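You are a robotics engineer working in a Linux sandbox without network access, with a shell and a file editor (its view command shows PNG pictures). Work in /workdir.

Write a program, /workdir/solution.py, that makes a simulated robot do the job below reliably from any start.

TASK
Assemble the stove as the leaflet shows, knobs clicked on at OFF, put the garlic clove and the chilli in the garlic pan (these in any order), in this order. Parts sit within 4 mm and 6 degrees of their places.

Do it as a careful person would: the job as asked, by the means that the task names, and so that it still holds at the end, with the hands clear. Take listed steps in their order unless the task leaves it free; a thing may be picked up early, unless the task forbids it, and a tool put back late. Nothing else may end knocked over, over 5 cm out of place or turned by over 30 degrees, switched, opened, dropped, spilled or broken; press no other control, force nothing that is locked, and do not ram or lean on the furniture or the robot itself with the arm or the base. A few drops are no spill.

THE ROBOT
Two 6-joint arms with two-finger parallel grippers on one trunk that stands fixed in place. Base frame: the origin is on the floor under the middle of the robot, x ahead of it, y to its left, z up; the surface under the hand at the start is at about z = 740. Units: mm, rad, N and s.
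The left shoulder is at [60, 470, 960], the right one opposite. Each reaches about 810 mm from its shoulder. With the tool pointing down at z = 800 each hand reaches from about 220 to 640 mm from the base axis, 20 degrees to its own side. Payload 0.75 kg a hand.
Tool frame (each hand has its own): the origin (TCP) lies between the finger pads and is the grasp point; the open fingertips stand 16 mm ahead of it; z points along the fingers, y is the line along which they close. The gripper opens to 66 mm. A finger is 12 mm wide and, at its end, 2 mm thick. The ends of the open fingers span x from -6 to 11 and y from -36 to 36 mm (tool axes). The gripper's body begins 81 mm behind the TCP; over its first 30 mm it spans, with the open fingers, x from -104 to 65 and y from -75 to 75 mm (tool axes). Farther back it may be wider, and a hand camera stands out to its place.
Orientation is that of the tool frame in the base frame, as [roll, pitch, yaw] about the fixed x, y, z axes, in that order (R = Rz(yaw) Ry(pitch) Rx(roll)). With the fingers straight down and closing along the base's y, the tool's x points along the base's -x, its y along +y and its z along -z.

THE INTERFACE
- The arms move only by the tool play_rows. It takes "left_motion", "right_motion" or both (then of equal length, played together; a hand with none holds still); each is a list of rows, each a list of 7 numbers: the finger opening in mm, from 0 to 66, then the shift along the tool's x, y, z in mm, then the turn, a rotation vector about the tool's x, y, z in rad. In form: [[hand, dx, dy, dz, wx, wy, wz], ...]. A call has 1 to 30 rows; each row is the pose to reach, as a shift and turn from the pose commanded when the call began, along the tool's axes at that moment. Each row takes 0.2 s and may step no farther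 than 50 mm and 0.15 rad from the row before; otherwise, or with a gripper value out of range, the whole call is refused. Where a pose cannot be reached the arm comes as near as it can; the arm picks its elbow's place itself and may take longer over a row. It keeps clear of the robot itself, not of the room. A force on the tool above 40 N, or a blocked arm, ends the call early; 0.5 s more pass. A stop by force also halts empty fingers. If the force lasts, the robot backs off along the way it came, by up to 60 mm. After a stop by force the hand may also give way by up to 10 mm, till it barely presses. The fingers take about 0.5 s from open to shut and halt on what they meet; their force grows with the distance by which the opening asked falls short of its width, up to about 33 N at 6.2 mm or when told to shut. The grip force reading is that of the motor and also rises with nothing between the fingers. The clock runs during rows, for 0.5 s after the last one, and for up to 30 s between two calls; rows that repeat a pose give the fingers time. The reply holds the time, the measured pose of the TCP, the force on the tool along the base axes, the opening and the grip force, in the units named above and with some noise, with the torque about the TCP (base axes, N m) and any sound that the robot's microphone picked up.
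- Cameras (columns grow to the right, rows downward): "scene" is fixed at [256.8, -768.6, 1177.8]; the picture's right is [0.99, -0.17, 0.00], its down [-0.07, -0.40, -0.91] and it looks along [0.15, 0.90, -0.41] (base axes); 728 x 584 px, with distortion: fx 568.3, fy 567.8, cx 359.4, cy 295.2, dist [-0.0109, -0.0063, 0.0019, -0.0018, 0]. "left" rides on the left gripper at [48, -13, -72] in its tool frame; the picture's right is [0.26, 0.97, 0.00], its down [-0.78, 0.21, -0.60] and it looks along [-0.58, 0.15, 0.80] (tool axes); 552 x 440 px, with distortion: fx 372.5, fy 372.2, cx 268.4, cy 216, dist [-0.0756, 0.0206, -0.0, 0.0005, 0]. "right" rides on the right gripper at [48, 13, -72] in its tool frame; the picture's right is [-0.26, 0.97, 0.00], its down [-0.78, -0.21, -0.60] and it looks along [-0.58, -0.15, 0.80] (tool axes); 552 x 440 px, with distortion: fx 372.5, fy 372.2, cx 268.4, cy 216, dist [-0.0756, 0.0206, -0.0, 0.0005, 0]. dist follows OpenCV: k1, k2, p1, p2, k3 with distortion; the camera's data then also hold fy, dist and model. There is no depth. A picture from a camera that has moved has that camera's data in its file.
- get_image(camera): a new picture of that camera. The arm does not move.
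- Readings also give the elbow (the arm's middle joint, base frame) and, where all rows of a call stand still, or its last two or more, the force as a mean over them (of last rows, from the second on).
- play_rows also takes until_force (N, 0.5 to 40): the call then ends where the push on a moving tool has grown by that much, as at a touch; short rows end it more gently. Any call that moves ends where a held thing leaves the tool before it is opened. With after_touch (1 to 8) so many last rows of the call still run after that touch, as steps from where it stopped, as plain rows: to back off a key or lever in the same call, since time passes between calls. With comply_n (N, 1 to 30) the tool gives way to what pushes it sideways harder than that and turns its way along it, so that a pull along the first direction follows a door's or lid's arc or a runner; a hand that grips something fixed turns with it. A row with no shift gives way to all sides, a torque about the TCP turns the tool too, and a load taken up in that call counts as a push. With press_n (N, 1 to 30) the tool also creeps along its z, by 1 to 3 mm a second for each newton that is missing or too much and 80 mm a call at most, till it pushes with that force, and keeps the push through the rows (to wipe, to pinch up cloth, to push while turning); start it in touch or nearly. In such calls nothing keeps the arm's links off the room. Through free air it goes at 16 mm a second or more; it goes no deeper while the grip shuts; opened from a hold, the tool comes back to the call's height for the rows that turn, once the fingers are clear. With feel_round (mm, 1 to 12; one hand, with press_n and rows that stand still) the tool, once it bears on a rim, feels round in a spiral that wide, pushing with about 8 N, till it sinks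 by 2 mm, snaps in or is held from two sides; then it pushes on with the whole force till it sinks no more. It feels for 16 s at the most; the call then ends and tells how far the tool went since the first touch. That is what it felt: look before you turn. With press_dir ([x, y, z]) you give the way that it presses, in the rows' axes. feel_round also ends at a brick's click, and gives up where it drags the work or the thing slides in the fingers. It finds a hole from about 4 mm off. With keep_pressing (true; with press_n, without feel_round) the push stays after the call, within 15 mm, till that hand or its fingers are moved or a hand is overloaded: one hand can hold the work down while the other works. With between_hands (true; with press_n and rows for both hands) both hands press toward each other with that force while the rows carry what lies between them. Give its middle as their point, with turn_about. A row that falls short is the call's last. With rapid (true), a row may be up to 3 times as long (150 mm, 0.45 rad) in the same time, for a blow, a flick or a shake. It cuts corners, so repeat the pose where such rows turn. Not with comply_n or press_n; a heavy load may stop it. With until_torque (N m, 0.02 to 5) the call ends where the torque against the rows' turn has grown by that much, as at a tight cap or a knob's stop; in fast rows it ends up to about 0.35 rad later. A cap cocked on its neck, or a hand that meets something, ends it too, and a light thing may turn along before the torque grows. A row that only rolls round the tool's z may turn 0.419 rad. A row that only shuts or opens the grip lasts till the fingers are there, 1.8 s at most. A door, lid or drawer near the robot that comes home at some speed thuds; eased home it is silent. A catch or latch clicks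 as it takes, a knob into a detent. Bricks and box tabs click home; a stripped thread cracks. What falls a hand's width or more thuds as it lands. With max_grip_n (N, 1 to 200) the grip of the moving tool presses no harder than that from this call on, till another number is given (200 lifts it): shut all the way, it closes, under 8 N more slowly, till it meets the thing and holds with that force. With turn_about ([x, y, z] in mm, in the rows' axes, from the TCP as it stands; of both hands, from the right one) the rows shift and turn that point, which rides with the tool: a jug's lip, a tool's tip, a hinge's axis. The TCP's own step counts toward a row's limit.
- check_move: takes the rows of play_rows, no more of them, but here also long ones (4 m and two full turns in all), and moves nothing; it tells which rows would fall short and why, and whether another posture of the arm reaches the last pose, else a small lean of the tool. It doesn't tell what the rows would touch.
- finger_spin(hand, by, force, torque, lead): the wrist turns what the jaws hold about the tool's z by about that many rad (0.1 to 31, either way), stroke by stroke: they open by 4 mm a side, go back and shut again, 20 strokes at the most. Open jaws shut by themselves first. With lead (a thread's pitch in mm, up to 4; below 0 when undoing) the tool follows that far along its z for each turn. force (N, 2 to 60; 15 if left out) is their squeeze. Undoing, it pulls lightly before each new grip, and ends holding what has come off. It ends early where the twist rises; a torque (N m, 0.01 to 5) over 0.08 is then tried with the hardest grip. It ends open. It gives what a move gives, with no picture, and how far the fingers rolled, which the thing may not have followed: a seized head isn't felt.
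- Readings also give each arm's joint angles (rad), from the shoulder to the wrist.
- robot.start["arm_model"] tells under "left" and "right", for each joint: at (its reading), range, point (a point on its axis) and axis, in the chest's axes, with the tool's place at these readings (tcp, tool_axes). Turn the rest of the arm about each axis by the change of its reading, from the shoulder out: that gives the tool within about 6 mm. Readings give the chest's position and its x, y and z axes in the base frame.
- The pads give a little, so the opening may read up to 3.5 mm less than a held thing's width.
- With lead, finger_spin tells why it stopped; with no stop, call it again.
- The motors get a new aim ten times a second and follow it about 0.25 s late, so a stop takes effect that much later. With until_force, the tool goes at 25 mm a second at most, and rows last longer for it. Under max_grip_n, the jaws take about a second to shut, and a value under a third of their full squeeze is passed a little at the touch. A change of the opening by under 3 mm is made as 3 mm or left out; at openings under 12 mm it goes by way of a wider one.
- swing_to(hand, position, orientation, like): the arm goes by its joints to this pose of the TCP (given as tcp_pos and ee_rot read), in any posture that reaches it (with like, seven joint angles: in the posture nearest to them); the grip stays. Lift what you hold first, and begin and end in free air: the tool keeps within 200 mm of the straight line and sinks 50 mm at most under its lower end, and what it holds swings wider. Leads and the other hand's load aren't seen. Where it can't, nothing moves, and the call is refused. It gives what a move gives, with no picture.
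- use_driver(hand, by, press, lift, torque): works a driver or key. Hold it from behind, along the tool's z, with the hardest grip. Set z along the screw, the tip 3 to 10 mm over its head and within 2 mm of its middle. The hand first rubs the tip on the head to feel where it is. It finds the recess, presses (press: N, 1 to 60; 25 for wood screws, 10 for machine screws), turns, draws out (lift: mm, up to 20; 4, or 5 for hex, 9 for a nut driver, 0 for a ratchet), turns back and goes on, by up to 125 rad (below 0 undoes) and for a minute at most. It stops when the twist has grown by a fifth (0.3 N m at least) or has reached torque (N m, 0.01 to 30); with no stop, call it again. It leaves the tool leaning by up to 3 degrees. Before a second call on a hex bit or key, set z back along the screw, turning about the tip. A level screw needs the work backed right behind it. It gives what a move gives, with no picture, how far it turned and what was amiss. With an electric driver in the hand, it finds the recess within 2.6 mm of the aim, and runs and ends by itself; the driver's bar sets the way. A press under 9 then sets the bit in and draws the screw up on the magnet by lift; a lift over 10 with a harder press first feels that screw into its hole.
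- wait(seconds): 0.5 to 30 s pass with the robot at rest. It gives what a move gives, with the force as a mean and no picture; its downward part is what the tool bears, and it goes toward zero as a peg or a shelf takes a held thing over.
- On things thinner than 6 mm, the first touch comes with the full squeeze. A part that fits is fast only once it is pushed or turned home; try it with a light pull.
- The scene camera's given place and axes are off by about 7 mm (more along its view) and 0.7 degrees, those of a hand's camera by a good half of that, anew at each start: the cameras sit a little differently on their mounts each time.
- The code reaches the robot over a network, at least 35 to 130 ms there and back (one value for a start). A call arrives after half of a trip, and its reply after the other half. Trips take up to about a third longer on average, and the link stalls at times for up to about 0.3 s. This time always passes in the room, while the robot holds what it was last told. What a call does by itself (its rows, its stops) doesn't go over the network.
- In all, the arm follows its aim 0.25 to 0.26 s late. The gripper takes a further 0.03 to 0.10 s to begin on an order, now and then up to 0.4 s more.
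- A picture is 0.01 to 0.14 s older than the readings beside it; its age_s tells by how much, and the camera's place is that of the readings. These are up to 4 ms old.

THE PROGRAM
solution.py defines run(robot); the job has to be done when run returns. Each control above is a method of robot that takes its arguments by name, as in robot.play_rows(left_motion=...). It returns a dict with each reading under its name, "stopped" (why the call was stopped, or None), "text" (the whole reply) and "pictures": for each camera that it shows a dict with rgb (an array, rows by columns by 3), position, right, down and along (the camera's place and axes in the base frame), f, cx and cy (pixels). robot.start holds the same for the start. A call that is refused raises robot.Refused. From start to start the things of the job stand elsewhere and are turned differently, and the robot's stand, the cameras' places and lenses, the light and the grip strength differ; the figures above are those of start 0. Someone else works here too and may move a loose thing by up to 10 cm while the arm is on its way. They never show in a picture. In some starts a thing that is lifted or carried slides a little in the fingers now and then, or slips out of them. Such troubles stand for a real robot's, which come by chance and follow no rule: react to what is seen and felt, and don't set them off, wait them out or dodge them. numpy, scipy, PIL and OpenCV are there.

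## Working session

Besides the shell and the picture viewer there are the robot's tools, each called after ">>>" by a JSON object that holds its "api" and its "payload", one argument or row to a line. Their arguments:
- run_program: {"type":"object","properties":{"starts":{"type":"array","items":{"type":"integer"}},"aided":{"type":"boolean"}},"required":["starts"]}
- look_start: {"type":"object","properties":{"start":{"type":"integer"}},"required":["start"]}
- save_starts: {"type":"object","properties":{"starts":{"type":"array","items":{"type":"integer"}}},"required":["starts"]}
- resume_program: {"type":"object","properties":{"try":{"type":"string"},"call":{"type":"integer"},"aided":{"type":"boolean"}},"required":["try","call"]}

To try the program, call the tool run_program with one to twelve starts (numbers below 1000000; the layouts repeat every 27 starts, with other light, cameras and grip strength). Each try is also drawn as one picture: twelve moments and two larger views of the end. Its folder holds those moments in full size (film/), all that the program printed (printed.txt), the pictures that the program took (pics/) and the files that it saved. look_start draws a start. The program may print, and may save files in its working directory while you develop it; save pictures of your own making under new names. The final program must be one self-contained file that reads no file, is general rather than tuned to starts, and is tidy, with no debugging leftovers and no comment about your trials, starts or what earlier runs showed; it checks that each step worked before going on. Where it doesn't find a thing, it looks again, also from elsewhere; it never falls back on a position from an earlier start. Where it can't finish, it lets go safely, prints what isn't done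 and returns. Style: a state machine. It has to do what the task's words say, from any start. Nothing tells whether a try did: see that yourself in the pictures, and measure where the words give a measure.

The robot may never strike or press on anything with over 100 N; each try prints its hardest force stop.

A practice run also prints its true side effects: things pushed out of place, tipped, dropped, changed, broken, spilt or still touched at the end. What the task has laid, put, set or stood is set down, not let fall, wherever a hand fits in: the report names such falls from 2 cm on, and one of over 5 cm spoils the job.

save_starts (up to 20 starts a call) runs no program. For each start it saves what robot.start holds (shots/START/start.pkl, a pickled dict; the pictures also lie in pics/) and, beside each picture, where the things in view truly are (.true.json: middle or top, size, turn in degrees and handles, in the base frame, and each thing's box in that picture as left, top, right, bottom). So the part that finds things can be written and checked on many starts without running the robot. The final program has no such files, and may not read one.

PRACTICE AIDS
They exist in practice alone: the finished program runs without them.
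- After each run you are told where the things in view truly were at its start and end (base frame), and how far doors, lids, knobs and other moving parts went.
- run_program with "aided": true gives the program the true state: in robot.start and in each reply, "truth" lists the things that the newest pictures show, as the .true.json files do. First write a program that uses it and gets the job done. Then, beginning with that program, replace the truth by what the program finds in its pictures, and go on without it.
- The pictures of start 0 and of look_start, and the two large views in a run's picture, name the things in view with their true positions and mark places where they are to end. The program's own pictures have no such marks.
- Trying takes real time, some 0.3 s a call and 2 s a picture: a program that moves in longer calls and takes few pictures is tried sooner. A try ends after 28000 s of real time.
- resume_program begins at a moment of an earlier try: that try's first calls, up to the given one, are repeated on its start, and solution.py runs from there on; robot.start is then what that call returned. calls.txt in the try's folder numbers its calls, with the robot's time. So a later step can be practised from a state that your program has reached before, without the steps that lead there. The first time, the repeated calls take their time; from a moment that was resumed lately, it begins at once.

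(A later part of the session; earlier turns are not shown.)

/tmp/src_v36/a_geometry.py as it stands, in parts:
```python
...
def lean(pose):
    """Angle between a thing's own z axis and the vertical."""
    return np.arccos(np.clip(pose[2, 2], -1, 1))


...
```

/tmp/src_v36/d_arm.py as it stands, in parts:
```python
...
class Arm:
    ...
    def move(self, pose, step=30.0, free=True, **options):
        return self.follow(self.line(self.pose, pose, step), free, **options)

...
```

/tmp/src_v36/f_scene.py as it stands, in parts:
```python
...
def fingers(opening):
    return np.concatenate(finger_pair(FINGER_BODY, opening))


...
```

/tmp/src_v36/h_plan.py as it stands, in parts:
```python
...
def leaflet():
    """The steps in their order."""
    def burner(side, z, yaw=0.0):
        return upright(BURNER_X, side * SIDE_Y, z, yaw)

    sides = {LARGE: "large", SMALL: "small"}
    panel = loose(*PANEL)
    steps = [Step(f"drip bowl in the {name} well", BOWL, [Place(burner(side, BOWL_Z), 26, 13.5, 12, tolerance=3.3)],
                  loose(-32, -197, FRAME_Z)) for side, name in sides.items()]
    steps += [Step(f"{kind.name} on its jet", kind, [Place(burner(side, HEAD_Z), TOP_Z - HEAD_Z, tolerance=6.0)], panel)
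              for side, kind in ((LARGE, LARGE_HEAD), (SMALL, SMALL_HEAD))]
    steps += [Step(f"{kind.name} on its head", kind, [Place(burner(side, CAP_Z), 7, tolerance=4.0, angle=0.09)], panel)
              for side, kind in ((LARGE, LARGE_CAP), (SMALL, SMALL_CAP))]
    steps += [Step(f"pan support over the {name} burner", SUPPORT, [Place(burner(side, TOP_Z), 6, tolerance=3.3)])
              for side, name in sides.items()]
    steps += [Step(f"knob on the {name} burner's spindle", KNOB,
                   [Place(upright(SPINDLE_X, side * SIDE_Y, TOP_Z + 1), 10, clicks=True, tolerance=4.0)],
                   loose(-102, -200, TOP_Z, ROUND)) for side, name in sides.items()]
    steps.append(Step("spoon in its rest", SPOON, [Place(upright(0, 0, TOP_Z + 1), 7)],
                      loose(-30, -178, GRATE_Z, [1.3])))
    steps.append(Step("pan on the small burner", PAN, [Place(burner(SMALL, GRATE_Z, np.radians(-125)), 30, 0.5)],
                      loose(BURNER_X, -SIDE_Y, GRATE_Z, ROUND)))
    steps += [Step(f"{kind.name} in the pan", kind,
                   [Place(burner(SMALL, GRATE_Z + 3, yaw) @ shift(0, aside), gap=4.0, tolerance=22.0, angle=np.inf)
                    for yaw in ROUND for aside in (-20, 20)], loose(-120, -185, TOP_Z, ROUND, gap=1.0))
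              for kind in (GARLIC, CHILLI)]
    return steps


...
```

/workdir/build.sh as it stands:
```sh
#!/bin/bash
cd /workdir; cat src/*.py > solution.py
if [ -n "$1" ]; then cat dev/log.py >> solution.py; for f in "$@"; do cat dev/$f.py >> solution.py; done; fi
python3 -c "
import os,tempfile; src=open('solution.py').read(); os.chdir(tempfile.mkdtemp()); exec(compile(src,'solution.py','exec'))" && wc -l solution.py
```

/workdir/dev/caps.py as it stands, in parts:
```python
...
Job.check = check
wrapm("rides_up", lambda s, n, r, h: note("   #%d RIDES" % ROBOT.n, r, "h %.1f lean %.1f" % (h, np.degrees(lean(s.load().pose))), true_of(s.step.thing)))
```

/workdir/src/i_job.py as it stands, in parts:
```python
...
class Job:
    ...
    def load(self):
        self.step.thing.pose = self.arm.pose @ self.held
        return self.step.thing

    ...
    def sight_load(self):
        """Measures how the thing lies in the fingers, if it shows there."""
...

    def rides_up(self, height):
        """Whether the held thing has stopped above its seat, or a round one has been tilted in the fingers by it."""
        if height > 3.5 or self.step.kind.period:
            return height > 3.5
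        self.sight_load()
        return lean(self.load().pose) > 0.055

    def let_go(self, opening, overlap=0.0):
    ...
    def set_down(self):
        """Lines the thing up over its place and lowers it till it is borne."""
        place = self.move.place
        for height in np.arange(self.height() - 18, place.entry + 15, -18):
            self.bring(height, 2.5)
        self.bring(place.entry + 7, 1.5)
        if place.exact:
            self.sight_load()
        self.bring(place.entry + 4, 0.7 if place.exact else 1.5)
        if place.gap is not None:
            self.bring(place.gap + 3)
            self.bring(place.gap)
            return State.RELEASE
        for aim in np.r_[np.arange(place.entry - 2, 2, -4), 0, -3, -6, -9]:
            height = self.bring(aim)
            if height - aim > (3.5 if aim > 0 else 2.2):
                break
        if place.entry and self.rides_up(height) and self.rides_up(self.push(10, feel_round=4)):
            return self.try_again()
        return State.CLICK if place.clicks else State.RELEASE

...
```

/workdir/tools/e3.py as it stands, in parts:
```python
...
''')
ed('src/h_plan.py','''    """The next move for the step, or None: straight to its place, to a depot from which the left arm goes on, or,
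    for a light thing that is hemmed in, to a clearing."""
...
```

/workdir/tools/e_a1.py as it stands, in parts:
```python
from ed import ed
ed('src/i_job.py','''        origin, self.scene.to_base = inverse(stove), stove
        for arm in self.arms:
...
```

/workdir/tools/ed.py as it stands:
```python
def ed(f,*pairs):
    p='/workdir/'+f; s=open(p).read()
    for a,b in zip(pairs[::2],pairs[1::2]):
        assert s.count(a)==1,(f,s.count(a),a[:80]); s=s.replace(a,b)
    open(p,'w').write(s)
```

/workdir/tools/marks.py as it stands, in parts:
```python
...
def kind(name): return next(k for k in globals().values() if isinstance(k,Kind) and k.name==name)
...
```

```bash
cd /workdir/tools; cat > e_a2.py <<'EOF'
from ed import ed
ed('src/i_job.py','''    def rides_up(self, height):
        """Whether the held thing has stopped above its seat, or a round one has been tilted in the fingers by it."""
        if height > 3.5 or self.step.kind.period:
            return height > 3.5
        self.sight_load()
        return lean(self.load().pose) > 0.055
''','''    def astray(self, height):
        """Whether the held thing has stopped above or beside its seat, or a round one is tilted in the fingers."""
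        if height > 3.5 or np.hypot(*(self.load().pose - self.move.goal)[:2, 3]) > 7:
            return True
        if self.step.kind.period:
            return False
        self.sight_load()
        return lean(self.load().pose) > 0.055
''','''self.rides_up(height) and self.rides_up(self.push''','''self.astray(height) and self.astray(self.push''')
ed('src/h_plan.py','tolerance=4.0, angle=0.09)','tolerance=4.0, angle=0.11)')
ed('dev/caps.py','"rides_up"','"astray"')
EOF
python e_a2.py; cd ..; cat dev/trace.py | head -70; cat /tmp/p2.txt | tail -7
```

```text
def P(T, ref=None):
    p = T[:3, 3] - (ref[:3, 3] if ref is not None else 0); t = np.degrees(T[:2, 2])
    return "(%.1f %.1f %.1f|%.1f %.1f %.0f)" % (*p, *t, np.degrees(wrap(heading(T) - (heading(ref) if ref is not None else 0))))
STOVE_T = []
def true_of(thing):
    out = []
    for t in ROBOT.truth or []:
        if t["name"] == "table stove body" and not STOVE_T: STOVE_T.append(upright(*t["centre"][:2], 0, np.radians(t["yaw"] + 90)))
    for t in ROBOT.truth or []:
        if STOVE_T and t["name"] == ("pan" if thing.kind.name == PAN.name else thing.kind.name):
            p = apply(inverse(STOVE_T[0]), t.get("centre", t.get("top"))); out.append((np.linalg.norm(p - thing.middle()), "T(%.0f %.0f %.0f|%s %.0f)" % (*p, t.get("tilt", ""), t["yaw"] - np.degrees(heading(STOVE_T[0])))))
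    return min(out)[1] if out else ""
def wrapm(name, after):
    f = getattr(Job, name)
    def g(self, *a, **k):
        n = ROBOT.n + 1
        try: r = f(self, *a, **k)
        except (Stopped, ROBOT.Refused) as e: note("#%d" % ROBOT.n, name, "EXC", repr(e)[:200]); raise
        except Exception: note(traceback.format_exc()); raise
        after(self, n, r, *a); return r
    setattr(Job, name, g)
def snap(self, tag, thing=None):
    LOG.append(dict(t="mark", n=ROBOT.n, tag=tag, kind=thing.kind.name if thing else None, guise=thing and [g is thing.kind for g in thing.kind.guises].index(True), pose=thing.pose.copy() if thing else None, held=self.held))
SNAPS = {}
def _plan(self, n, r):
    m = self.move
    if r is State.APPROACH: note("#%d t=%.0f PLAN %s try %d %s cost %.1f tilt %.0f from %s to %s" % (ROBOT.n, ROBOT.clock, self.step.name, self.step.tries, m.arm.side, m.cost, np.degrees(lean(self.step.thing.pose @ m.grasp @ DOWN)), P(self.step.thing.pose), P(m.goal)), "TWIST %.1f" % m.twist if m.twist else "")
    else: note("#%d PLAN ->" % ROBOT.n, r, self.step and self.step.name)
wrapm("plan", _plan)
wrapm("survey", lambda s, n, r: note("SURVEY", [k.name for k in s.missing()], "; ".join("%s %.2f%s %s" % (t.kind.name, t.merit, "" if t.headed else "?", P(t.pose)) for t in s.scene.things)))
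wrapm("calibrate", lambda s, n, r: [note("CAL", a.side, a.calibration.errors[:6] * 1e3, a.calibration.errors[18:21], P(inverse(a.calibration.foot))) for a in s.arms])
wrapm("calibrate", lambda s, n, r: LOG.append(dict(t="cal", **{a.side: (a.calibration.origin, a.calibration.errors) for a in s.arms})))
def _look(s, n, v, *a):
    [e for e in LOG if e["t"] == "view"][-1].update(pose=v.pose); s._d = "d%s" % (s.arm.pose[:3, 3] - s.arm.calibration.tool(s.arm.joints)[:3, 3]); true_of(Thing(BOWL, np.eye(4)))
wrapm("look", _look)
_near = Kind.near
def near(self, view, frame, pose, spread, *a):
    r = _near(self, view, frame, pose, spread, *a); LOG.append(dict(t="near", n=view.n, kind=self.name, guise=[g is self for g in self.guises].index(True), frame=frame, pose=pose, spread=spread, out=r.pose, merit=r.merit)); SNAPS["m"] = r.merit; return r
Kind.near = near
def _track(s, n, r, view, thing, *a):
    note("   #%d track" % ROBOT.n, s._d, "%.2f%s %s was %s" % (r.merit, "" if r.headed else "?", P(r.pose), P(thing.pose, r.pose)) if r else "NONE %.2f " % SNAPS["m"] + P(thing.pose), true_of(thing)); snap(s, "track", r or thing)
wrapm("track", _track)
wrapm("sight_load", lambda s, n, r: (note("   #%d load" % ROBOT.n, s._d, "%.2f" % SNAPS["m"], "" if SNAPS["m"] > SURE else "UNSEEN", "slid", P(s.move.grasp @ s.held), "at", P(s.load().pose), true_of(s.step.thing), "w", s.arm.width), snap(s, "load", s.step.thing)))
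wrapm("grasp", lambda s, n, r: note("   #%d grasp" % ROBOT.n, r.name, "w", s.arm.width, s.arm.reply[s.arm.side + "_grasp_force"], P(s.move.grasp @ s.held) if s.held is not None else "MISSED"))
wrapm("bring", lambda s, n, r, h, *a: note("     #%d bring %.0f:" % (ROBOT.n, h), P(s.arm.pose @ s.resting(), s.move.goal), s.arm.reply[s.arm.side + "_contact_force"]))
wrapm("push", lambda s, n, r, h, *a: note("     #%d push %.0f:" % (ROBOT.n, h), P(s.arm.pose @ s.resting(), s.move.goal), s.arm.reply[s.arm.side + "_contact_force"]))
wrapm("check", lambda s, n, r: note("   CHECK", "done" if s.step.done else "FAILED " + r.name, "%.2f" % s.step.misfit(s.step.thing)))
for _n in ("seek", "recover", "review", "centre", "try_again"): wrapm(_n, lambda s, n, r, _n=_n: note("#%d" % n, _n.upper(), r.name, s.step and s.step.thing and P(s.step.thing.pose)))
def D(t): return "g%d %.2f%s mid(%.0f %.0f %.0f) lean %.0f" % ([g is t.kind for g in t.kind.guises].index(True), t.merit, "" if t.headed else "?", *t.middle(), np.degrees(lean(t.pose)))
wrapm("examine", lambda s, n, r, g: (note("  #%d EXAMINE" % n, D(g), "->", r and D(r), true_of(r or g)), snap(s, "examine", r or g)))
for _n in ("travel",): wrapm(_n, lambda *a: None)
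_follow = Arm.follow
def follow(self, poses, free=True, **k):
    r = _follow(self, poses, free, **k); miss = self.pose[:3, 3] - poses[-1][:3, 3]
    force = self.calibration.foot[:3, :3] @ self.reply[self.side + "_contact_force"]
    LOG.append(dict(t="follow", n=ROBOT.n, free=free, ok=r, miss=miss, force=force))
    if not r: note("  #%d blocked" % ROBOT.n, miss, force)
    return r
Arm.follow = follow
def main(robot):
    job = Job(robot); tweak(job); job.run()
def tweak(job): pass
def run(robot): dev(main, robot)
wrapm("relocate", lambda s, n, r: note("#%d RELOCATE" % n, r, P(inverse(s.arms[0].calibration.origin))))
wrapm("look", lambda s, n, r, *a: None)
GOALS = {"drip bowl": [(35, 130, 805), (35, -130, 805)], "large burner head": [(35, 130, 807)], "small burner head": [(35, -130, 807)], "large burner cap": [(35, 130, 827)], "small burner cap": [(35, -130, 827)],
         "pan support": [(35, 130, 827, 0, 90), (35, -130, 827, 0, 90)], "stove knob": [(-104, 130, 823, 0, 360), (-104, -130, 823, 0, 360)], "stirring spoon": [(0, 0, 816, 0, 360)], "pan": [(35, -130, 848, -35, 360)],
         "garlic clove": [(35, -130, 856)], "chilli": [(35, -130, 856)]}
def judge():
    ROBOT.get_image(camera="scene"); last = {}
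24 r3.7l2.4 r3.3 l0.8 r2.3l0.5 r2.4l0.6 l2.0 l0.6 l0.6 r2.4l1.0 r2.5l0.9 r2.4l1.0 l1.8 r2.8l1.5 r2.9l1.5
15 r3.5l2.5 r3.4 l1.2 r2.6l0.5 r2.7l0.4 r2.6l0.5 l0.6 l0.7 r2.5l0.7 r2.6l0.8 r3.0l1.0 l3.4 r2.9l2.0 r2.8l2.0
7 r4.0l2.5 r3.8 l0.8 r2.5l0.5 r2.8l0.5 l1.9 l0.6 l0.8 r2.6l0.6 r2.6l0.9 r2.9l0.9 l2.3 r3.1l1.9 r3.1l1.9
11 r3.7l2.6 r3.5 l0.7 r2.8l0.5 r2.3l0.4 l1.8 l0.6 l0.7 r2.0l0.9 r2.2l0.7 r2.7l1.0 l2.2 r2.6l1.5 r2.6l1.5
13 r3.6l2.5 r3.5 r1.4l0.6 r2.1l0.7 r1.4l0.5 r1.5l0.7 l0.6 l0.7 r1.6l0.8 r1.8 r2.0l1.1 l2.3 r2.0l1.2 r2.0l1.2
16 r3.7l2.5 r3.6 l1.8 r1.9l0.5 r1.6l0.5 r2.2l0.6 l0.6 l0.8 r2.2l1.1 r2.4l0.8 r2.0l1.0 l2.3 r1.9l1.1 r2.0l1.1
17 r3.7l2.4 r3.8 l0.8 r2.5l0.5 r2.7l0.4 l2.0 l0.6 l0.7 r2.6l0.7 r2.6l0.8 r3.1l1.0 l2.4 r3.0l1.9 r2.9l1.9
```

```bash
cd /workdir; pkill -f t116.py; ./build.sh trace; awk 'length>120' src/*.py; rm -rf /tmp/src_v38; cp -r src /tmp/src_v38
```

```text
2120 solution.py
```

>>> {"api": "run_program", "payload": {
  "starts": [185,212,207,193,204,225,226,213,196,214,208,195],
  "aided": true
}}

```text
start 185: the program ran to its end; ended at 1454 s after 707 calls; force stops 0; side effects: none; picture: runs/038_start185/film.png
truly, at the start (base frame, mm): table stove body middle [437.0, 345.0, 780.0], turned -86.0 degrees; drip bowl middle [631.0, -35.0, 757.0], turned -92.0 degrees; large burner head middle [335.0, 20.0, 766.0], turned -92.0 degrees; large burner cap middle [432.0, -145.0, 749.0], turned -92.0 degrees; pan support middle [609.0, 730.0, 761.0], turned -90.0 degrees; drip bowl middle [459.0, -29.0, 757.0], turned -92.0 degrees; small burner head middle [667.0, -156.0, 766.0], turned -92.0 degrees; small burner cap middle [333.0, -60.0, 749.0], turned -92.0 degrees; pan support middle [401.0, 730.0, 761.0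], turned -90.0 degrees; stirring spoon middle [575.0, -216.0, 757.0], turned -92.0 degrees; garlic pan middle [707.0, 249.0, 770.0], turned 89.0 degrees; stove knob middle [330.0, -135.0, 756.0], turned -67.0 degrees; stove knob middle [328.0, -200.0, 756.0], turned -132.0 degrees; garlic clove middle [502.0, -151.0, 753.0], turned -22.0 degrees; pan top [706.0, 185.0, 744.0], turned 89.0 degrees; chilli middle [588.0, -152.0, 752.0], turned 3.0 degrees
truly, at the end (base frame, mm): table stove body middle [437.0, 345.0, 780.0], turned -86.0 degrees; drip bowl middle [484.0, 219.0, 805.0], turned -31.0 degrees; large burner head middle [462.0, 477.0, 807.0], turned -32.0 degrees; pan support middle [482.0, 217.0, 827.0], turned -175.0 degrees; drip bowl middle [462.0, 475.0, 805.0], turned 177.0 degrees; pan support middle [462.0, 478.0, 827.0], turned -86.0 degrees; stirring spoon middle [438.0, 345.0, 816.0], turned -85.0 degrees; garlic pan middle [451.0, 162.0, 874.0], turned -119.0 degrees; garlic clove middle [464.0, 203.0, 857.0], turned -48.0 degrees; pan top [482.0, 218.0, 848.0], turned -119.0 degrees; chilli middle [476.0, 243.0, 855.0], turned 21.0 degrees; dishcloth middle [414.0, -453.0, 753.0], its own corners [[555.0, -419.0, 741.0], [495.0, -564.0, 741.0], [299.0, -448.0, 741.0], [350.0, -292.0, 741.0]], 41% lying open; grate tray middle [505.0, 730.0, 746.0], turned -90.0 degrees; burner parts tray middle [504.0, -96.0, 746.0], turned -92.0 degrees; basket middle [720.0, -455.0, 760.0], turned -90.0 degrees
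All done.

start 212: the program ran to its end; ended at 1624 s after 788 calls; force stops 0; side effects: none; picture: runs/038_start212/film.png
truly, at the start (base frame, mm): table stove body middle [437.0, 345.0, 780.0], turned -86.0 degrees; drip bowl middle [631.0, -35.0, 757.0], turned -92.0 degrees; large burner head middle [335.0, 20.0, 766.0], turned -92.0 degrees; large burner cap middle [432.0, -145.0, 749.0], turned -92.0 degrees; pan support middle [609.0, 730.0, 761.0], turned -90.0 degrees; drip bowl middle [459.0, -29.0, 757.0], turned -92.0 degrees; small burner head middle [667.0, -156.0, 766.0], turned -92.0 degrees; small burner cap middle [333.0, -60.0, 749.0], turned -92.0 degrees; pan support middle [401.0, 730.0, 761.0], turned -90.0 degrees; stirring spoon middle [575.0, -216.0, 757.0], turned -92.0 degrees; garlic pan middle [707.0, 249.0, 770.0], turned 89.0 degrees; stove knob middle [330.0, -135.0, 756.0], turned -67.0 degrees; stove knob middle [328.0, -200.0, 756.0], turned -132.0 degrees; garlic clove middle [502.0, -151.0, 753.0], turned -22.0 degrees; pan top [706.0, 185.0, 744.0], turned 89.0 degrees; chilli middle [588.0, -152.0, 752.0], turned 3.0 degrees
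truly, at the end (base frame, mm): table stove body middle [437.0, 345.0, 780.0], turned -86.0 degrees; drip bowl middle [482.0, 217.0, 805.0], turned -76.0 degrees; large burner cap middle [463.0, 478.0, 827.0], turned -76.0 degrees; pan support middle [482.0, 217.0, 827.0], turned -176.0 degrees; drip bowl middle [462.0, 475.0, 805.0], turned 177.0 degrees; pan support middle [462.0, 477.0, 827.0], turned -86.0 degrees; stirring spoon middle [437.0, 345.0, 816.0], turned -85.0 degrees; garlic pan middle [450.0, 162.0, 874.0], turned -122.0 degrees; stove knob middle [343.0, 207.0, 823.0], turned -85.0 degrees; stove knob middle [323.0, 466.0, 823.0], turned -85.0 degrees; garlic clove middle [481.0, 238.0, 857.0], turned 13.0 degrees; pan top [483.0, 217.0, 848.0], turned -122.0 degrees; chilli middle [482.0, 204.0, 855.0], turned -7.0 degrees; dishcloth middle [414.0, -453.0, 753.0], its own corners [[555.0, -419.0, 741.0], [495.0, -564.0, 741.0], [299.0, -448.0, 741.0], [350.0, -292.0, 741.0]], 41% lying open; grate tray middle [505.0, 730.0, 746.0], turned -90.0 degrees; burner parts tray middle [504.0, -96.0, 746.0], turned -92.0 degrees
All done.

start 207: the program ran to its end; ended at 1284 s after 706 calls; force stops 0; side effects: none; picture: runs/038_start207/film.png
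truly, at the start (base frame, mm): table stove body middle [373.0, 140.0, 780.0], turned -84.0 degrees; drip bowl middle [580.0, -225.0, 757.0], turned -90.0 degrees; large burner head middle [283.0, -180.0, 766.0], turned -90.0 degrees; large burner cap middle [385.0, -342.0, 749.0], turned -90.0 degrees; pan support middle [561.0, 532.0, 761.0], turned -93.0 degrees; drip bowl middle [408.0, -225.0, 757.0], turned -90.0 degrees; small burner head middle [620.0, -345.0, 766.0], turned -90.0 degrees; small burner cap middle [283.0, -260.0, 749.0], turned -90.0 degrees; pan support middle [353.0, 543.0, 761.0], turned -93.0 degrees; stirring spoon middle [531.0, -408.0, 757.0], turned -90.0 degrees; garlic pan middle [663.0, 58.0, 770.0], turned -92.0 degrees; stove knob middle [283.0, -335.0, 756.0], turned -65.0 degrees; stove knob middle [283.0, -400.0, 756.0], turned -130.0 degrees; garlic clove middle [456.0, -345.0, 753.0], turned -20.0 degrees; pan top [665.0, 122.0, 744.0], turned -92.0 degrees; chilli middle [541.0, -343.0, 752.0], turned 5.0 degrees
truly, at the end (base frame, mm): table stove body middle [371.0, 145.0, 780.0], turned -83.0 degrees; drip bowl middle [420.0, 20.0, 805.0], turned 15.0 degrees; large burner head middle [390.0, 277.0, 807.0], turned -53.0 degrees; large burner cap middle [390.0, 277.0, 827.0], turned -15.0 degrees; pan support middle [391.0, 277.0, 827.0], turned -83.0 degrees; drip bowl middle [392.0, 277.0, 805.0], turned -70.0 degrees; small burner head middle [421.0, 20.0, 807.0], turned -53.0 degrees; pan support middle [422.0, 21.0, 827.0], turned -173.0 degrees; stirring spoon middle [372.0, 146.0, 816.0], turned -83.0 degrees; garlic pan middle [390.0, -38.0, 874.0], turned -119.0 degrees; stove knob middle [252.0, 262.0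, 823.0], turned -83.0 degrees; stove knob middle [283.0, 3.0, 823.0], turned -85.0 degrees; garlic clove middle [427.0, 2.0, 857.0], turned 30.0 degrees; pan top [421.0, 18.0, 848.0], turned -119.0 degrees; chilli middle [400.0, 27.0, 856.0], turned 84.0 degrees; grate tray middle [457.0, 538.0, 746.0], turned -93.0 degrees
All done.

start 193: the program ran to its end; ended at 1409 s after 755 calls; force stops 0; side effects: none; picture: runs/038_start193/film.png
truly, at the start (base frame, mm): table stove body middle [464.0, 279.0, 780.0], turned -91.0 degrees; drip bowl middle [630.0, -75.0, 757.0], turned -90.0 degrees; large burner head middle [333.0, -30.0, 766.0], turned -90.0 degrees; large burner cap middle [435.0, -192.0, 749.0], turned -90.0 degrees; pan support middle [602.0, 665.0, 761.0], turned -94.0 degrees; drip bowl middle [458.0, -75.0, 757.0], turned -90.0 degrees; small burner head middle [670.0, -195.0, 766.0], turned -90.0 degrees; small burner cap middle [333.0, -110.0, 749.0], turned -90.0 degrees; pan support middle [394.0, 679.0, 761.0], turned -94.0 degrees; stirring spoon middle [581.0, -258.0, 757.0], turned -90.0 degrees; garlic pan middle [710.0, 226.0, 770.0], turned -90.0 degrees; stove knob middle [333.0, -185.0, 756.0], turned -65.0 degrees; stove knob middle [333.0, -250.0, 756.0], turned -130.0 degrees; garlic clove middle [506.0, -195.0, 753.0], turned -20.0 degrees; pan top [710.0, 290.0, 744.0], turned -90.0 degrees; chilli middle [591.0, -194.0, 752.0], turned 5.0 degrees
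truly, at the end (base frame, mm): table stove body middle [464.0, 279.0, 780.0], turned -91.0 degrees; drip bowl middle [496.0, 150.0, 805.0], turned -75.0 degrees; large burner head middle [501.0, 409.0, 807.0], turned -45.0 degrees; large burner cap middle [501.0, 409.0, 827.0], turned 180.0 degrees; pan support middle [497.0, 149.0, 827.0], turned 180.0 degrees; drip bowl middle [500.0, 406.0, 805.0], turned -51.0 degrees; small burner head middle [497.0, 148.0, 807.0], turned -44.0 degrees; small burner cap middle [498.0, 148.0, 827.0], turned -59.0 degrees; pan support middle [501.0, 408.0, 827.0], turned -90.0 degrees; stirring spoon middle [465.0, 279.0, 816.0], turned -90.0 degrees; garlic pan middle [460.0, 96.0, 874.0], turned -125.0 degrees; stove knob middle [361.0, 410.0, 823.0], turned -91.0 degrees; stove knob middle [358.0, 150.0, 823.0], turned -91.0 degrees; garlic clove middle [482.0, 166.0, 857.0], turned 44.0 degrees; pan top [496.0, 149.0, 848.0], turned -125.0 degrees; chilli middle [492.0, 129.0, 856.0], turned -14.0 degrees
All done.

start 204: the program ran to its end; ended at 1377 s after 715 calls; force stops 0; side effects: none; picture: runs/038_start204/film.png
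truly, at the start (base frame, mm): table stove body middle [460.0, 276.0, 780.0], turned -91.0 degrees; drip bowl middle [633.0, -109.0, 757.0], turned -90.0 degrees; large burner head middle [336.0, -64.0, 766.0], turned -90.0 degrees; large burner cap middle [438.0, -226.0, 749.0], turned -90.0 degrees; pan support middle [611.0, 679.0, 761.0], turned -92.0 degrees; drip bowl middle [461.0, -109.0, 757.0], turned -90.0 degrees; small burner head middle [673.0, -229.0, 766.0], turned -90.0 degrees; small burner cap middle [336.0, -144.0, 749.0], turned -90.0 degrees; pan support middle [403.0, 687.0, 761.0], turned -92.0 degrees; stirring spoon middle [583.0, -292.0, 757.0], turned -90.0 degrees; garlic pan middle [707.0, 241.0, 770.0], turned -90.0 degrees; stove knob middle [336.0, -219.0, 756.0], turned -65.0 degrees; stove knob middle [336.0, -284.0, 756.0], turned -130.0 degrees; garlic clove middle [509.0, -229.0, 753.0], turned -20.0 degrees; pan top [707.0, 305.0, 744.0], turned -90.0 degrees; chilli middle [594.0, -227.0, 752.0], turned 5.0 degrees
truly, at the end (base frame, mm): table stove body middle [460.0, 276.0, 780.0], turned -91.0 degrees; drip bowl middle [496.0, 147.0, 805.0], turned -73.0 degrees; large burner head middle [496.0, 405.0, 807.0], turned -31.0 degrees; large burner cap middle [496.0, 405.0, 827.0], turned 179.0 degrees; pan support middle [495.0, 144.0, 827.0], turned 179.0 degrees; drip bowl middle [496.0, 404.0, 805.0], turned -44.0 degrees; small burner head middle [494.0, 145.0, 807.0], turned -30.0 degrees; small burner cap middle [494.0, 145.0, 827.0], turned 165.0 degrees; pan support middle [496.0, 407.0, 827.0], turned -90.0 degrees; stirring spoon middle [461.0, 275.0, 816.0], turned -90.0 degrees; garlic pan middle [456.0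, 92.0, 874.0], turned -125.0 degrees; stove knob middle [357.0, 407.0, 823.0], turned -91.0 degrees; stove knob middle [355.0, 147.0, 823.0], turned -90.0 degrees; garlic clove middle [480.0, 159.0, 857.0], turned 50.0 degrees; pan top [493.0, 145.0, 848.0], turned -125.0 degrees; chilli middle [494.0, 126.0, 856.0], turned -12.0 degrees
All done.

start 225: the program ran to its end; ended at 1549 s after 791 calls; force stops 0; side effects: none; picture: runs/038_start225/film.png
truly, at the start (base frame, mm): table stove body middle [443.0, 282.0, 780.0], turned -86.0 degrees; drip bowl middle [627.0, -76.0, 757.0], turned -89.0 degrees; large burner head middle [330.0, -33.0, 766.0], turned -89.0 degrees; large burner cap middle [433.0, -194.0, 749.0], turned -89.0 degrees; pan support middle [604.0, 684.0, 761.0], turned -88.0 degrees; drip bowl middle [455.0, -77.0, 757.0], turned -89.0 degrees; small burner head middle [669.0, -195.0, 766.0], turned -89.0 degrees; small burner cap middle [331.0, -113.0, 749.0], turned -89.0 degrees; pan support middle [396.0, 675.0, 761.0], turned -88.0 degrees; stirring spoon middle [580.0, -259.0, 757.0], turned -89.0 degrees; garlic pan middle [710.0, 226.0, 770.0], turned -90.0 degrees; stove knob middle [331.0, -188.0, 756.0], turned -64.0 degrees; stove knob middle [332.0, -253.0, 756.0], turned -129.0 degrees; garlic clove middle [504.0, -197.0, 753.0], turned -19.0 degrees; pan top [710.0, 290.0, 744.0], turned -90.0 degrees; chilli middle [589.0, -195.0, 752.0], turned 6.0 degrees
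truly, at the end (base frame, mm): table stove body middle [443.0, 282.0, 780.0], turned -86.0 degrees; drip bowl middle [489.0, 157.0, 805.0], turned -76.0 degrees; large burner head middle [468.0, 414.0, 807.0], turned 179.0 degrees; large burner cap middle [468.0, 413.0, 827.0], turned 180.0 degrees; pan support middle [487.0, 154.0, 827.0], turned -176.0 degrees; drip bowl middle [469.0, 412.0, 805.0], turned -64.0 degrees; small burner head middle [488.0, 155.0, 807.0], turned -24.0 degrees; small burner cap middle [487.0, 155.0, 827.0], turned -179.0 degrees; pan support middle [468.0, 414.0, 827.0], turned -85.0 degrees; stirring spoon middle [444.0, 282.0, 816.0], turned -85.0 degrees; garlic pan middle [456.0, 101.0, 874.0], turned -122.0 degrees; stove knob middle [330.0, 404.0, 823.0], turned -86.0 degrees; stove knob middle [350.0, 144.0, 823.0], turned -86.0 degrees; garlic clove middle [485.0, 172.0, 857.0], turned 28.0 degrees; pan top [490.0, 155.0, 848.0], turned -122.0 degrees; chilli middle [486.0, 135.0, 856.0], turned -9.0 degrees
All done.

start 226: the program ran to its end; ended at 1217 s after 656 calls; force stops 0; side effects: none; picture: runs/038_start226/film.png
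truly, at the start (base frame, mm): table stove body middle [408.0, 325.0, 780.0], turned -91.0 degrees; drip bowl middle [580.0, -25.0, 757.0], turned -90.0 degrees; large burner head middle [283.0, 20.0, 766.0], turned -90.0 degrees; large burner cap middle [385.0, -142.0, 749.0], turned -90.0 degrees; pan support middle [552.0, 701.0, 761.0], turned -91.0 degrees; drip bowl middle [408.0, -25.0, 757.0], turned -90.0 degrees; small burner head middle [620.0, -145.0, 766.0], turned -90.0 degrees; small burner cap middle [283.0, -60.0, 749.0], turned -90.0 degrees; pan support middle [344.0, 705.0, 761.0], turned -91.0 degrees; stirring spoon middle [531.0, -208.0, 757.0], turned -90.0 degrees; garlic pan middle [665.0, 241.0, 770.0], turned -89.0 degrees; stove knob middle [283.0, -135.0, 756.0], turned -65.0 degrees; stove knob middle [283.0, -200.0, 756.0], turned -130.0 degrees; garlic clove middle [456.0, -145.0, 753.0], turned -20.0 degrees; pan top [664.0, 305.0, 744.0], turned -89.0 degrees; chilli middle [541.0, -144.0, 752.0], turned 5.0 degrees
truly, at the end (base frame, mm): table stove body middle [408.0, 325.0, 780.0], turned -91.0 degrees; drip bowl middle [442.0, 197.0, 805.0], turned -74.0 degrees; large burner cap middle [445.0, 455.0, 827.0], turned -60.0 degrees; pan support middle [442.0, 195.0, 827.0], turned 180.0 degrees; drip bowl middle [445.0, 453.0, 805.0], turned -33.0 degrees; pan support middle [445.0, 454.0, 827.0], turned -91.0 degrees; stirring spoon middle [408.0, 326.0, 816.0], turned -90.0 degrees; garlic pan middle [404.0, 142.0, 874.0], turned -126.0 degrees; stove knob middle [302.0, 196.0, 823.0], turned -91.0 degrees; stove knob middle [305.0, 456.0, 823.0], turned -91.0 degrees; garlic clove middle [423.0, 204.0, 857.0], turned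 -114.0 degrees; pan top [442.0, 193.0, 848.0], turned -126.0 degrees; chilli middle [457.0, 188.0, 856.0], turned 60.0 degrees; dishcloth middle [364.0, -453.0, 753.0], its own corners [[505.0, -420.0, 741.0], [444.0, -565.0, 741.0], [248.0, -448.0, 741.0], [300.0, -292.0, 741.0]], 41% lying open; grate tray middle [448.0, 703.0, 746.0], turned -91.0 degrees; basket middle [670.0, -455.0, 760.0], turned -90.0 degrees
All done.

start 213: the program ran to its end; ended at 1272 s after 704 calls; force stops 1, the hardest at 49 N; side effects: none; picture: runs/038_start213/film.png
truly, at the start (base frame, mm): table stove body middle [362.0, 301.0, 780.0], turned -91.0 degrees; drip bowl middle [580.0, -75.0, 757.0], turned -90.0 degrees; large burner head middle [283.0, -30.0, 766.0], turned -90.0 degrees; large burner cap middle [385.0, -192.0, 749.0], turned -90.0 degrees; pan support middle [551.0, 679.0, 761.0], turned -90.0 degrees; drip bowl middle [408.0, -75.0, 757.0], turned -90.0 degrees; small burner head middle [620.0, -195.0, 766.0], turned -90.0 degrees; small burner cap middle [283.0, -110.0, 749.0], turned -90.0 degrees; pan support middle [343.0, 679.0, 761.0], turned -90.0 degrees; stirring spoon middle [531.0, -258.0, 757.0], turned -90.0 degrees; garlic pan middle [659.0, 229.0, 770.0], turned -91.0 degrees; stove knob middle [283.0, -185.0, 756.0], turned -65.0 degrees; stove knob middle [283.0, -250.0, 756.0], turned -130.0 degrees; garlic clove middle [456.0, -195.0, 753.0], turned -20.0 degrees; pan top [661.0, 293.0, 744.0], turned -91.0 degrees; chilli middle [541.0, -194.0, 752.0], turned 5.0 degrees
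truly, at the end (base frame, mm): table stove body middle [362.0, 301.0, 780.0], turned -91.0 degrees; drip bowl middle [394.0, 172.0, 805.0], turned -58.0 degrees; large burner head middle [400.0, 430.0, 807.0], turned -31.0 degrees; large burner cap middle [401.0, 430.0, 827.0], turned 149.0 degrees; pan support middle [400.0, 430.0, 827.0], turned -92.0 degrees; drip bowl middle [401.0, 428.0, 805.0], turned -15.0 degrees; small burner head middle [395.0, 170.0, 807.0], turned -31.0 degrees; small burner cap middle [395.0, 169.0, 827.0], turned -59.0 degrees; pan support middle [395.0, 170.0, 827.0], turned 179.0 degrees; stirring spoon middle [362.0, 302.0, 816.0], turned -91.0 degrees; garlic pan middle [356.0, 117.0, 874.0], turned -127.0 degrees; stove knob middle [261.0, 433.0, 823.0], turned -91.0 degrees; stove knob middle [255.0, 173.0, 823.0], turned -91.0 degrees; garlic clove middle [382.0, 183.0, 857.0], turned 49.0 degrees; pan top [394.0, 168.0, 848.0], turned -127.0 degrees; chilli middle [414.0, 161.0, 856.0], turned 60.0 degrees
All done.

start 196: the program ran to its end; ended at 1324 s after 677 calls; force stops 0; side effects: none; picture: runs/038_start196/film.png
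truly, at the start (base frame, mm): table stove body middle [411.0, 295.0, 780.0], turned -95.0 degrees; drip bowl middle [631.0, -91.0, 757.0], turned -94.0 degrees; large burner head middle [338.0, -25.0, 766.0], turned -94.0 degrees; large burner cap middle [428.0, -194.0, 749.0], turned -94.0 degrees; pan support middle [609.0, 678.0, 761.0], turned -91.0 degrees; drip bowl middle [459.0, -79.0, 757.0], turned -94.0 degrees; small burner head middle [662.0, -214.0, 766.0], turned -94.0 degrees; small burner cap middle [332.0, -105.0, 749.0], turned -94.0 degrees; stirring spoon middle [568.0, -270.0, 757.0], turned -94.0 degrees; garlic pan middle [714.0, 210.0, 770.0], turned -89.0 degrees; stove knob middle [327.0, -179.0, 756.0], turned -69.0 degrees; stove knob middle [322.0, -244.0, 756.0], turned -134.0 degrees; garlic clove middle [498.0, -202.0, 753.0], turned -24.0 degrees; pan top [713.0, 274.0, 744.0], turned -89.0 degrees; chilli middle [583.0, -207.0, 752.0], turned 1.0 degrees; burner parts tray middle [502.0, -147.0, 746.0], turned -94.0 degrees
truly, at the end (base frame, mm): table stove body middle [411.0, 295.0, 780.0], turned -95.0 degrees; drip bowl middle [458.0, 419.0, 805.0], turned -19.0 degrees; large burner head middle [457.0, 421.0, 807.0], turned -50.0 degrees; large burner cap middle [457.0, 420.0, 827.0], turned -154.0 degrees; pan support middle [435.0, 161.0, 827.0], turned -95.0 degrees; drip bowl middle [437.0, 163.0, 805.0], turned -63.0 degrees; small burner head middle [436.0, 162.0, 807.0], turned -35.0 degrees; small burner cap middle [436.0, 162.0, 827.0], turned -64.0 degrees; pan support middle [456.0, 420.0, 827.0], turned -95.0 degrees; stirring spoon middle [411.0, 294.0, 816.0], turned -95.0 degrees; garlic pan middle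 [393.0, 113.0, 874.0], turned -131.0 degrees; stove knob middle [318.0, 433.0, 823.0], turned -94.0 degrees; stove knob middle [297.0, 174.0, 823.0], turned -95.0 degrees; garlic clove middle [426.0, 190.0, 856.0], turned 22.0 degrees; pan top [435.0, 162.0, 848.0], turned -131.0 degrees; chilli middle [449.0, 154.0, 855.0], turned 73.0 degrees
All done.

start 214: the program ran to its end; ended at 1490 s after 842 calls; force stops 0; side effects: none; picture: runs/038_start214/film.png
truly, at the start (base frame, mm): table stove body middle [417.0, 206.0, 780.0], turned -91.0 degrees; drip bowl middle [631.0, -172.0, 757.0], turned -91.0 degrees; large burner head middle [334.0, -123.0, 766.0], turned -91.0 degrees; large burner cap middle [434.0, -286.0, 749.0], turned -91.0 degrees; pan support middle [609.0, 580.0, 761.0], turned -90.0 degrees; drip bowl middle [459.0, -169.0, 757.0], turned -91.0 degrees; small burner head middle [669.0, -292.0, 766.0], turned -91.0 degrees; small burner cap middle [333.0, -203.0, 749.0], turned -91.0 degrees; pan support middle [401.0, 580.0, 761.0], turned -90.0 degrees; stirring spoon middle [579.0, -354.0, 757.0], turned -91.0 degrees; garlic pan middle [711.0, 165.0, 770.0], turned -87.0 degrees; stove knob middle [332.0, -278.0, 756.0], turned -66.0 degrees; stove knob middle [332.0, -343.0, 756.0], turned -131.0 degrees; garlic clove middle [505.0, -290.0, 753.0], turned -21.0 degrees; pan top [708.0, 229.0, 744.0], turned -87.0 degrees; chilli middle [590.0, -290.0, 752.0], turned 4.0 degrees
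truly, at the end (base frame, mm): table stove body middle [417.0, 206.0, 780.0], turned -91.0 degrees; drip bowl middle [452.0, 78.0, 805.0], turned -60.0 degrees; pan support middle [452.0, 76.0, 827.0], turned 179.0 degrees; drip bowl middle [455.0, 334.0, 805.0], turned -34.0 degrees; small burner head middle [451.0, 75.0, 807.0], turned -31.0 degrees; pan support middle [454.0, 336.0, 827.0], turned -91.0 degrees; stirring spoon middle [418.0, 206.0, 816.0], turned -90.0 degrees; garlic pan middle [415.0, 22.0, 874.0], turned -127.0 degrees; stove knob middle [315.0, 337.0, 823.0], turned -90.0 degrees; stove knob middle [312.0, 77.0, 823.0], turned -90.0 degrees; garlic clove middle [452.0, 99.0, 857.0], turned 7.0 degrees; pan top [453.0, 73.0, 848.0], turned -127.0 degrees; chilli middle [444.0, 63.0, 855.0], turned -47.0 degrees; dishcloth middle [414.0, -603.0, 753.0], its own corners [[555.0, -570.0, 741.0], [494.0, -715.0, 741.0], [298.0, -598.0, 741.0], [350.0, -442.0, 741.0]], 41% lying open; grate tray middle [505.0, 580.0, 746.0], turned -90.0 degrees; burner parts tray middle [505.0, -235.0, 746.0], turned -91.0 degrees
All done.

start 208: the program ran to its end; ended at 1328 s after 712 calls; force stops 0; side effects: none; picture: runs/038_start208/film.png
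truly, at the start (base frame, mm): table stove body middle [432.0, 283.0, 780.0], turned -89.0 degrees; drip bowl middle [628.0, -93.0, 757.0], turned -94.0 degrees; large burner head middle [335.0, -29.0, 766.0], turned -94.0 degrees; large burner cap middle [426.0, -198.0, 749.0], turned -94.0 degrees; pan support middle [597.0, 675.0, 761.0], turned -95.0 degrees; drip bowl middle [457.0, -82.0, 757.0], turned -94.0 degrees; small burner head middle [661.0, -216.0, 766.0], turned -94.0 degrees; small burner cap middle [330.0, -109.0, 749.0], turned -94.0 degrees; pan support middle [390.0, 692.0, 761.0], turned -95.0 degrees; stirring spoon middle [567.0, -273.0, 757.0], turned -94.0 degrees; garlic pan middle [709.0, 250.0, 770.0], turned -94.0 degrees; stove knob middle [325.0, -184.0, 756.0], turned -69.0 degrees; stove knob middle [321.0, -249.0, 756.0], turned -134.0 degrees; garlic clove middle [496.0, -205.0, 753.0], turned -24.0 degrees; pan top [713.0, 314.0, 744.0], turned -94.0 degrees; chilli middle [582.0, -209.0, 752.0], turned 1.0 degrees
truly, at the end (base frame, mm): table stove body middle [432.0, 283.0, 780.0], turned -89.0 degrees; drip bowl middle [473.0, 156.0, 805.0], turned -66.0 degrees; pan support middle [471.0, 154.0, 827.0], turned -179.0 degrees; small burner head middle [471.0, 154.0, 807.0], turned -32.0 degrees; stirring spoon middle [434.0, 283.0, 816.0], turned -88.0 degrees; garlic pan middle [433.0, 100.0, 874.0], turned -124.0 degrees; stove knob middle [325.0, 411.0, 823.0], turned -89.0 degrees; garlic clove middle [459.0, 173.0, 856.0], turned 33.0 degrees; pan top [470.0, 153.0, 848.0], turned -124.0 degrees; chilli middle [467.0, 135.0, 856.0], turned -13.0 degrees; dishcloth middle [414.0, -503.0, 753.0], its own corners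 [[555.0, -470.0, 741.0], [494.0, -615.0, 741.0], [298.0, -498.0, 741.0], [350.0, -342.0, 741.0]], 41% lying open; grate tray middle [494.0, 684.0, 746.0], turned -95.0 degrees; burner parts tray middle [499.0, -150.0, 746.0], turned -94.0 degrees; basket middle [720.0, -505.0, 760.0], turned -90.0 degrees
All done.

start 195: the program ran to its end; ended at 1287 s after 698 calls; force stops 0; side effects: none; picture: runs/038_start195/film.png
truly, at the start (base frame, mm): table stove body middle [385.0, 251.0, 780.0], turned -89.0 degrees; drip bowl middle [580.0, -125.0, 757.0], turned -90.0 degrees; large burner head middle [283.0, -80.0, 766.0], turned -90.0 degrees; large burner cap middle [385.0, -242.0, 749.0], turned -90.0 degrees; pan support middle [553.0, 615.0, 761.0], turned 88.0 degrees; drip bowl middle [408.0, -125.0, 757.0], turned -90.0 degrees; small burner head middle [620.0, -245.0, 766.0], turned -90.0 degrees; small burner cap middle [283.0, -160.0, 749.0], turned -90.0 degrees; pan support middle [351.0, 630.0, 761.0], turned -90.0 degrees; stirring spoon middle [531.0, -308.0, 757.0], turned -90.0 degrees; garlic pan middle [659.0, 187.0, 770.0], turned -93.0 degrees; stove knob middle [283.0, -235.0, 756.0], turned -65.0 degrees; stove knob middle [283.0, -300.0, 756.0], turned -130.0 degrees; garlic clove middle [456.0, -245.0, 753.0], turned -20.0 degrees; pan top [662.0, 251.0, 744.0], turned -93.0 degrees; chilli middle [541.0, -243.0, 752.0], turned 5.0 degrees
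truly, at the end (base frame, mm): table stove body middle [386.0, 251.0, 780.0], turned -89.0 degrees; drip bowl middle [423.0, 123.0, 805.0], turned -59.0 degrees; large burner head middle [419.0, 382.0, 807.0], turned -29.0 degrees; large burner cap middle [420.0, 382.0, 827.0], turned -15.0 degrees; pan support middle [423.0, 120.0, 827.0], turned 1.0 degrees; drip bowl middle [419.0, 381.0, 805.0], turned -43.0 degrees; small burner head middle [422.0, 122.0, 807.0], turned -30.0 degrees; small burner cap middle [422.0, 122.0, 827.0], turned -46.0 degrees; pan support middle [419.0, 382.0, 827.0], turned -89.0 degrees; stirring spoon middle [387.0, 251.0, 816.0], turned -89.0 degrees; garlic pan middle [387.0, 68.0, 874.0], turned -123.0 degrees; stove knob middle [280.0, 380.0, 823.0], turned -89.0 degrees; stove knob middle [283.0, 120.0, 823.0], turned -90.0 degrees; garlic clove middle [419.0, 141.0, 857.0], turned 23.0 degrees; pan top [422.0, 121.0, 848.0], turned -123.0 degrees; chilli middle [417.0, 102.0, 856.0], turned -26.0 degrees
All done.
```

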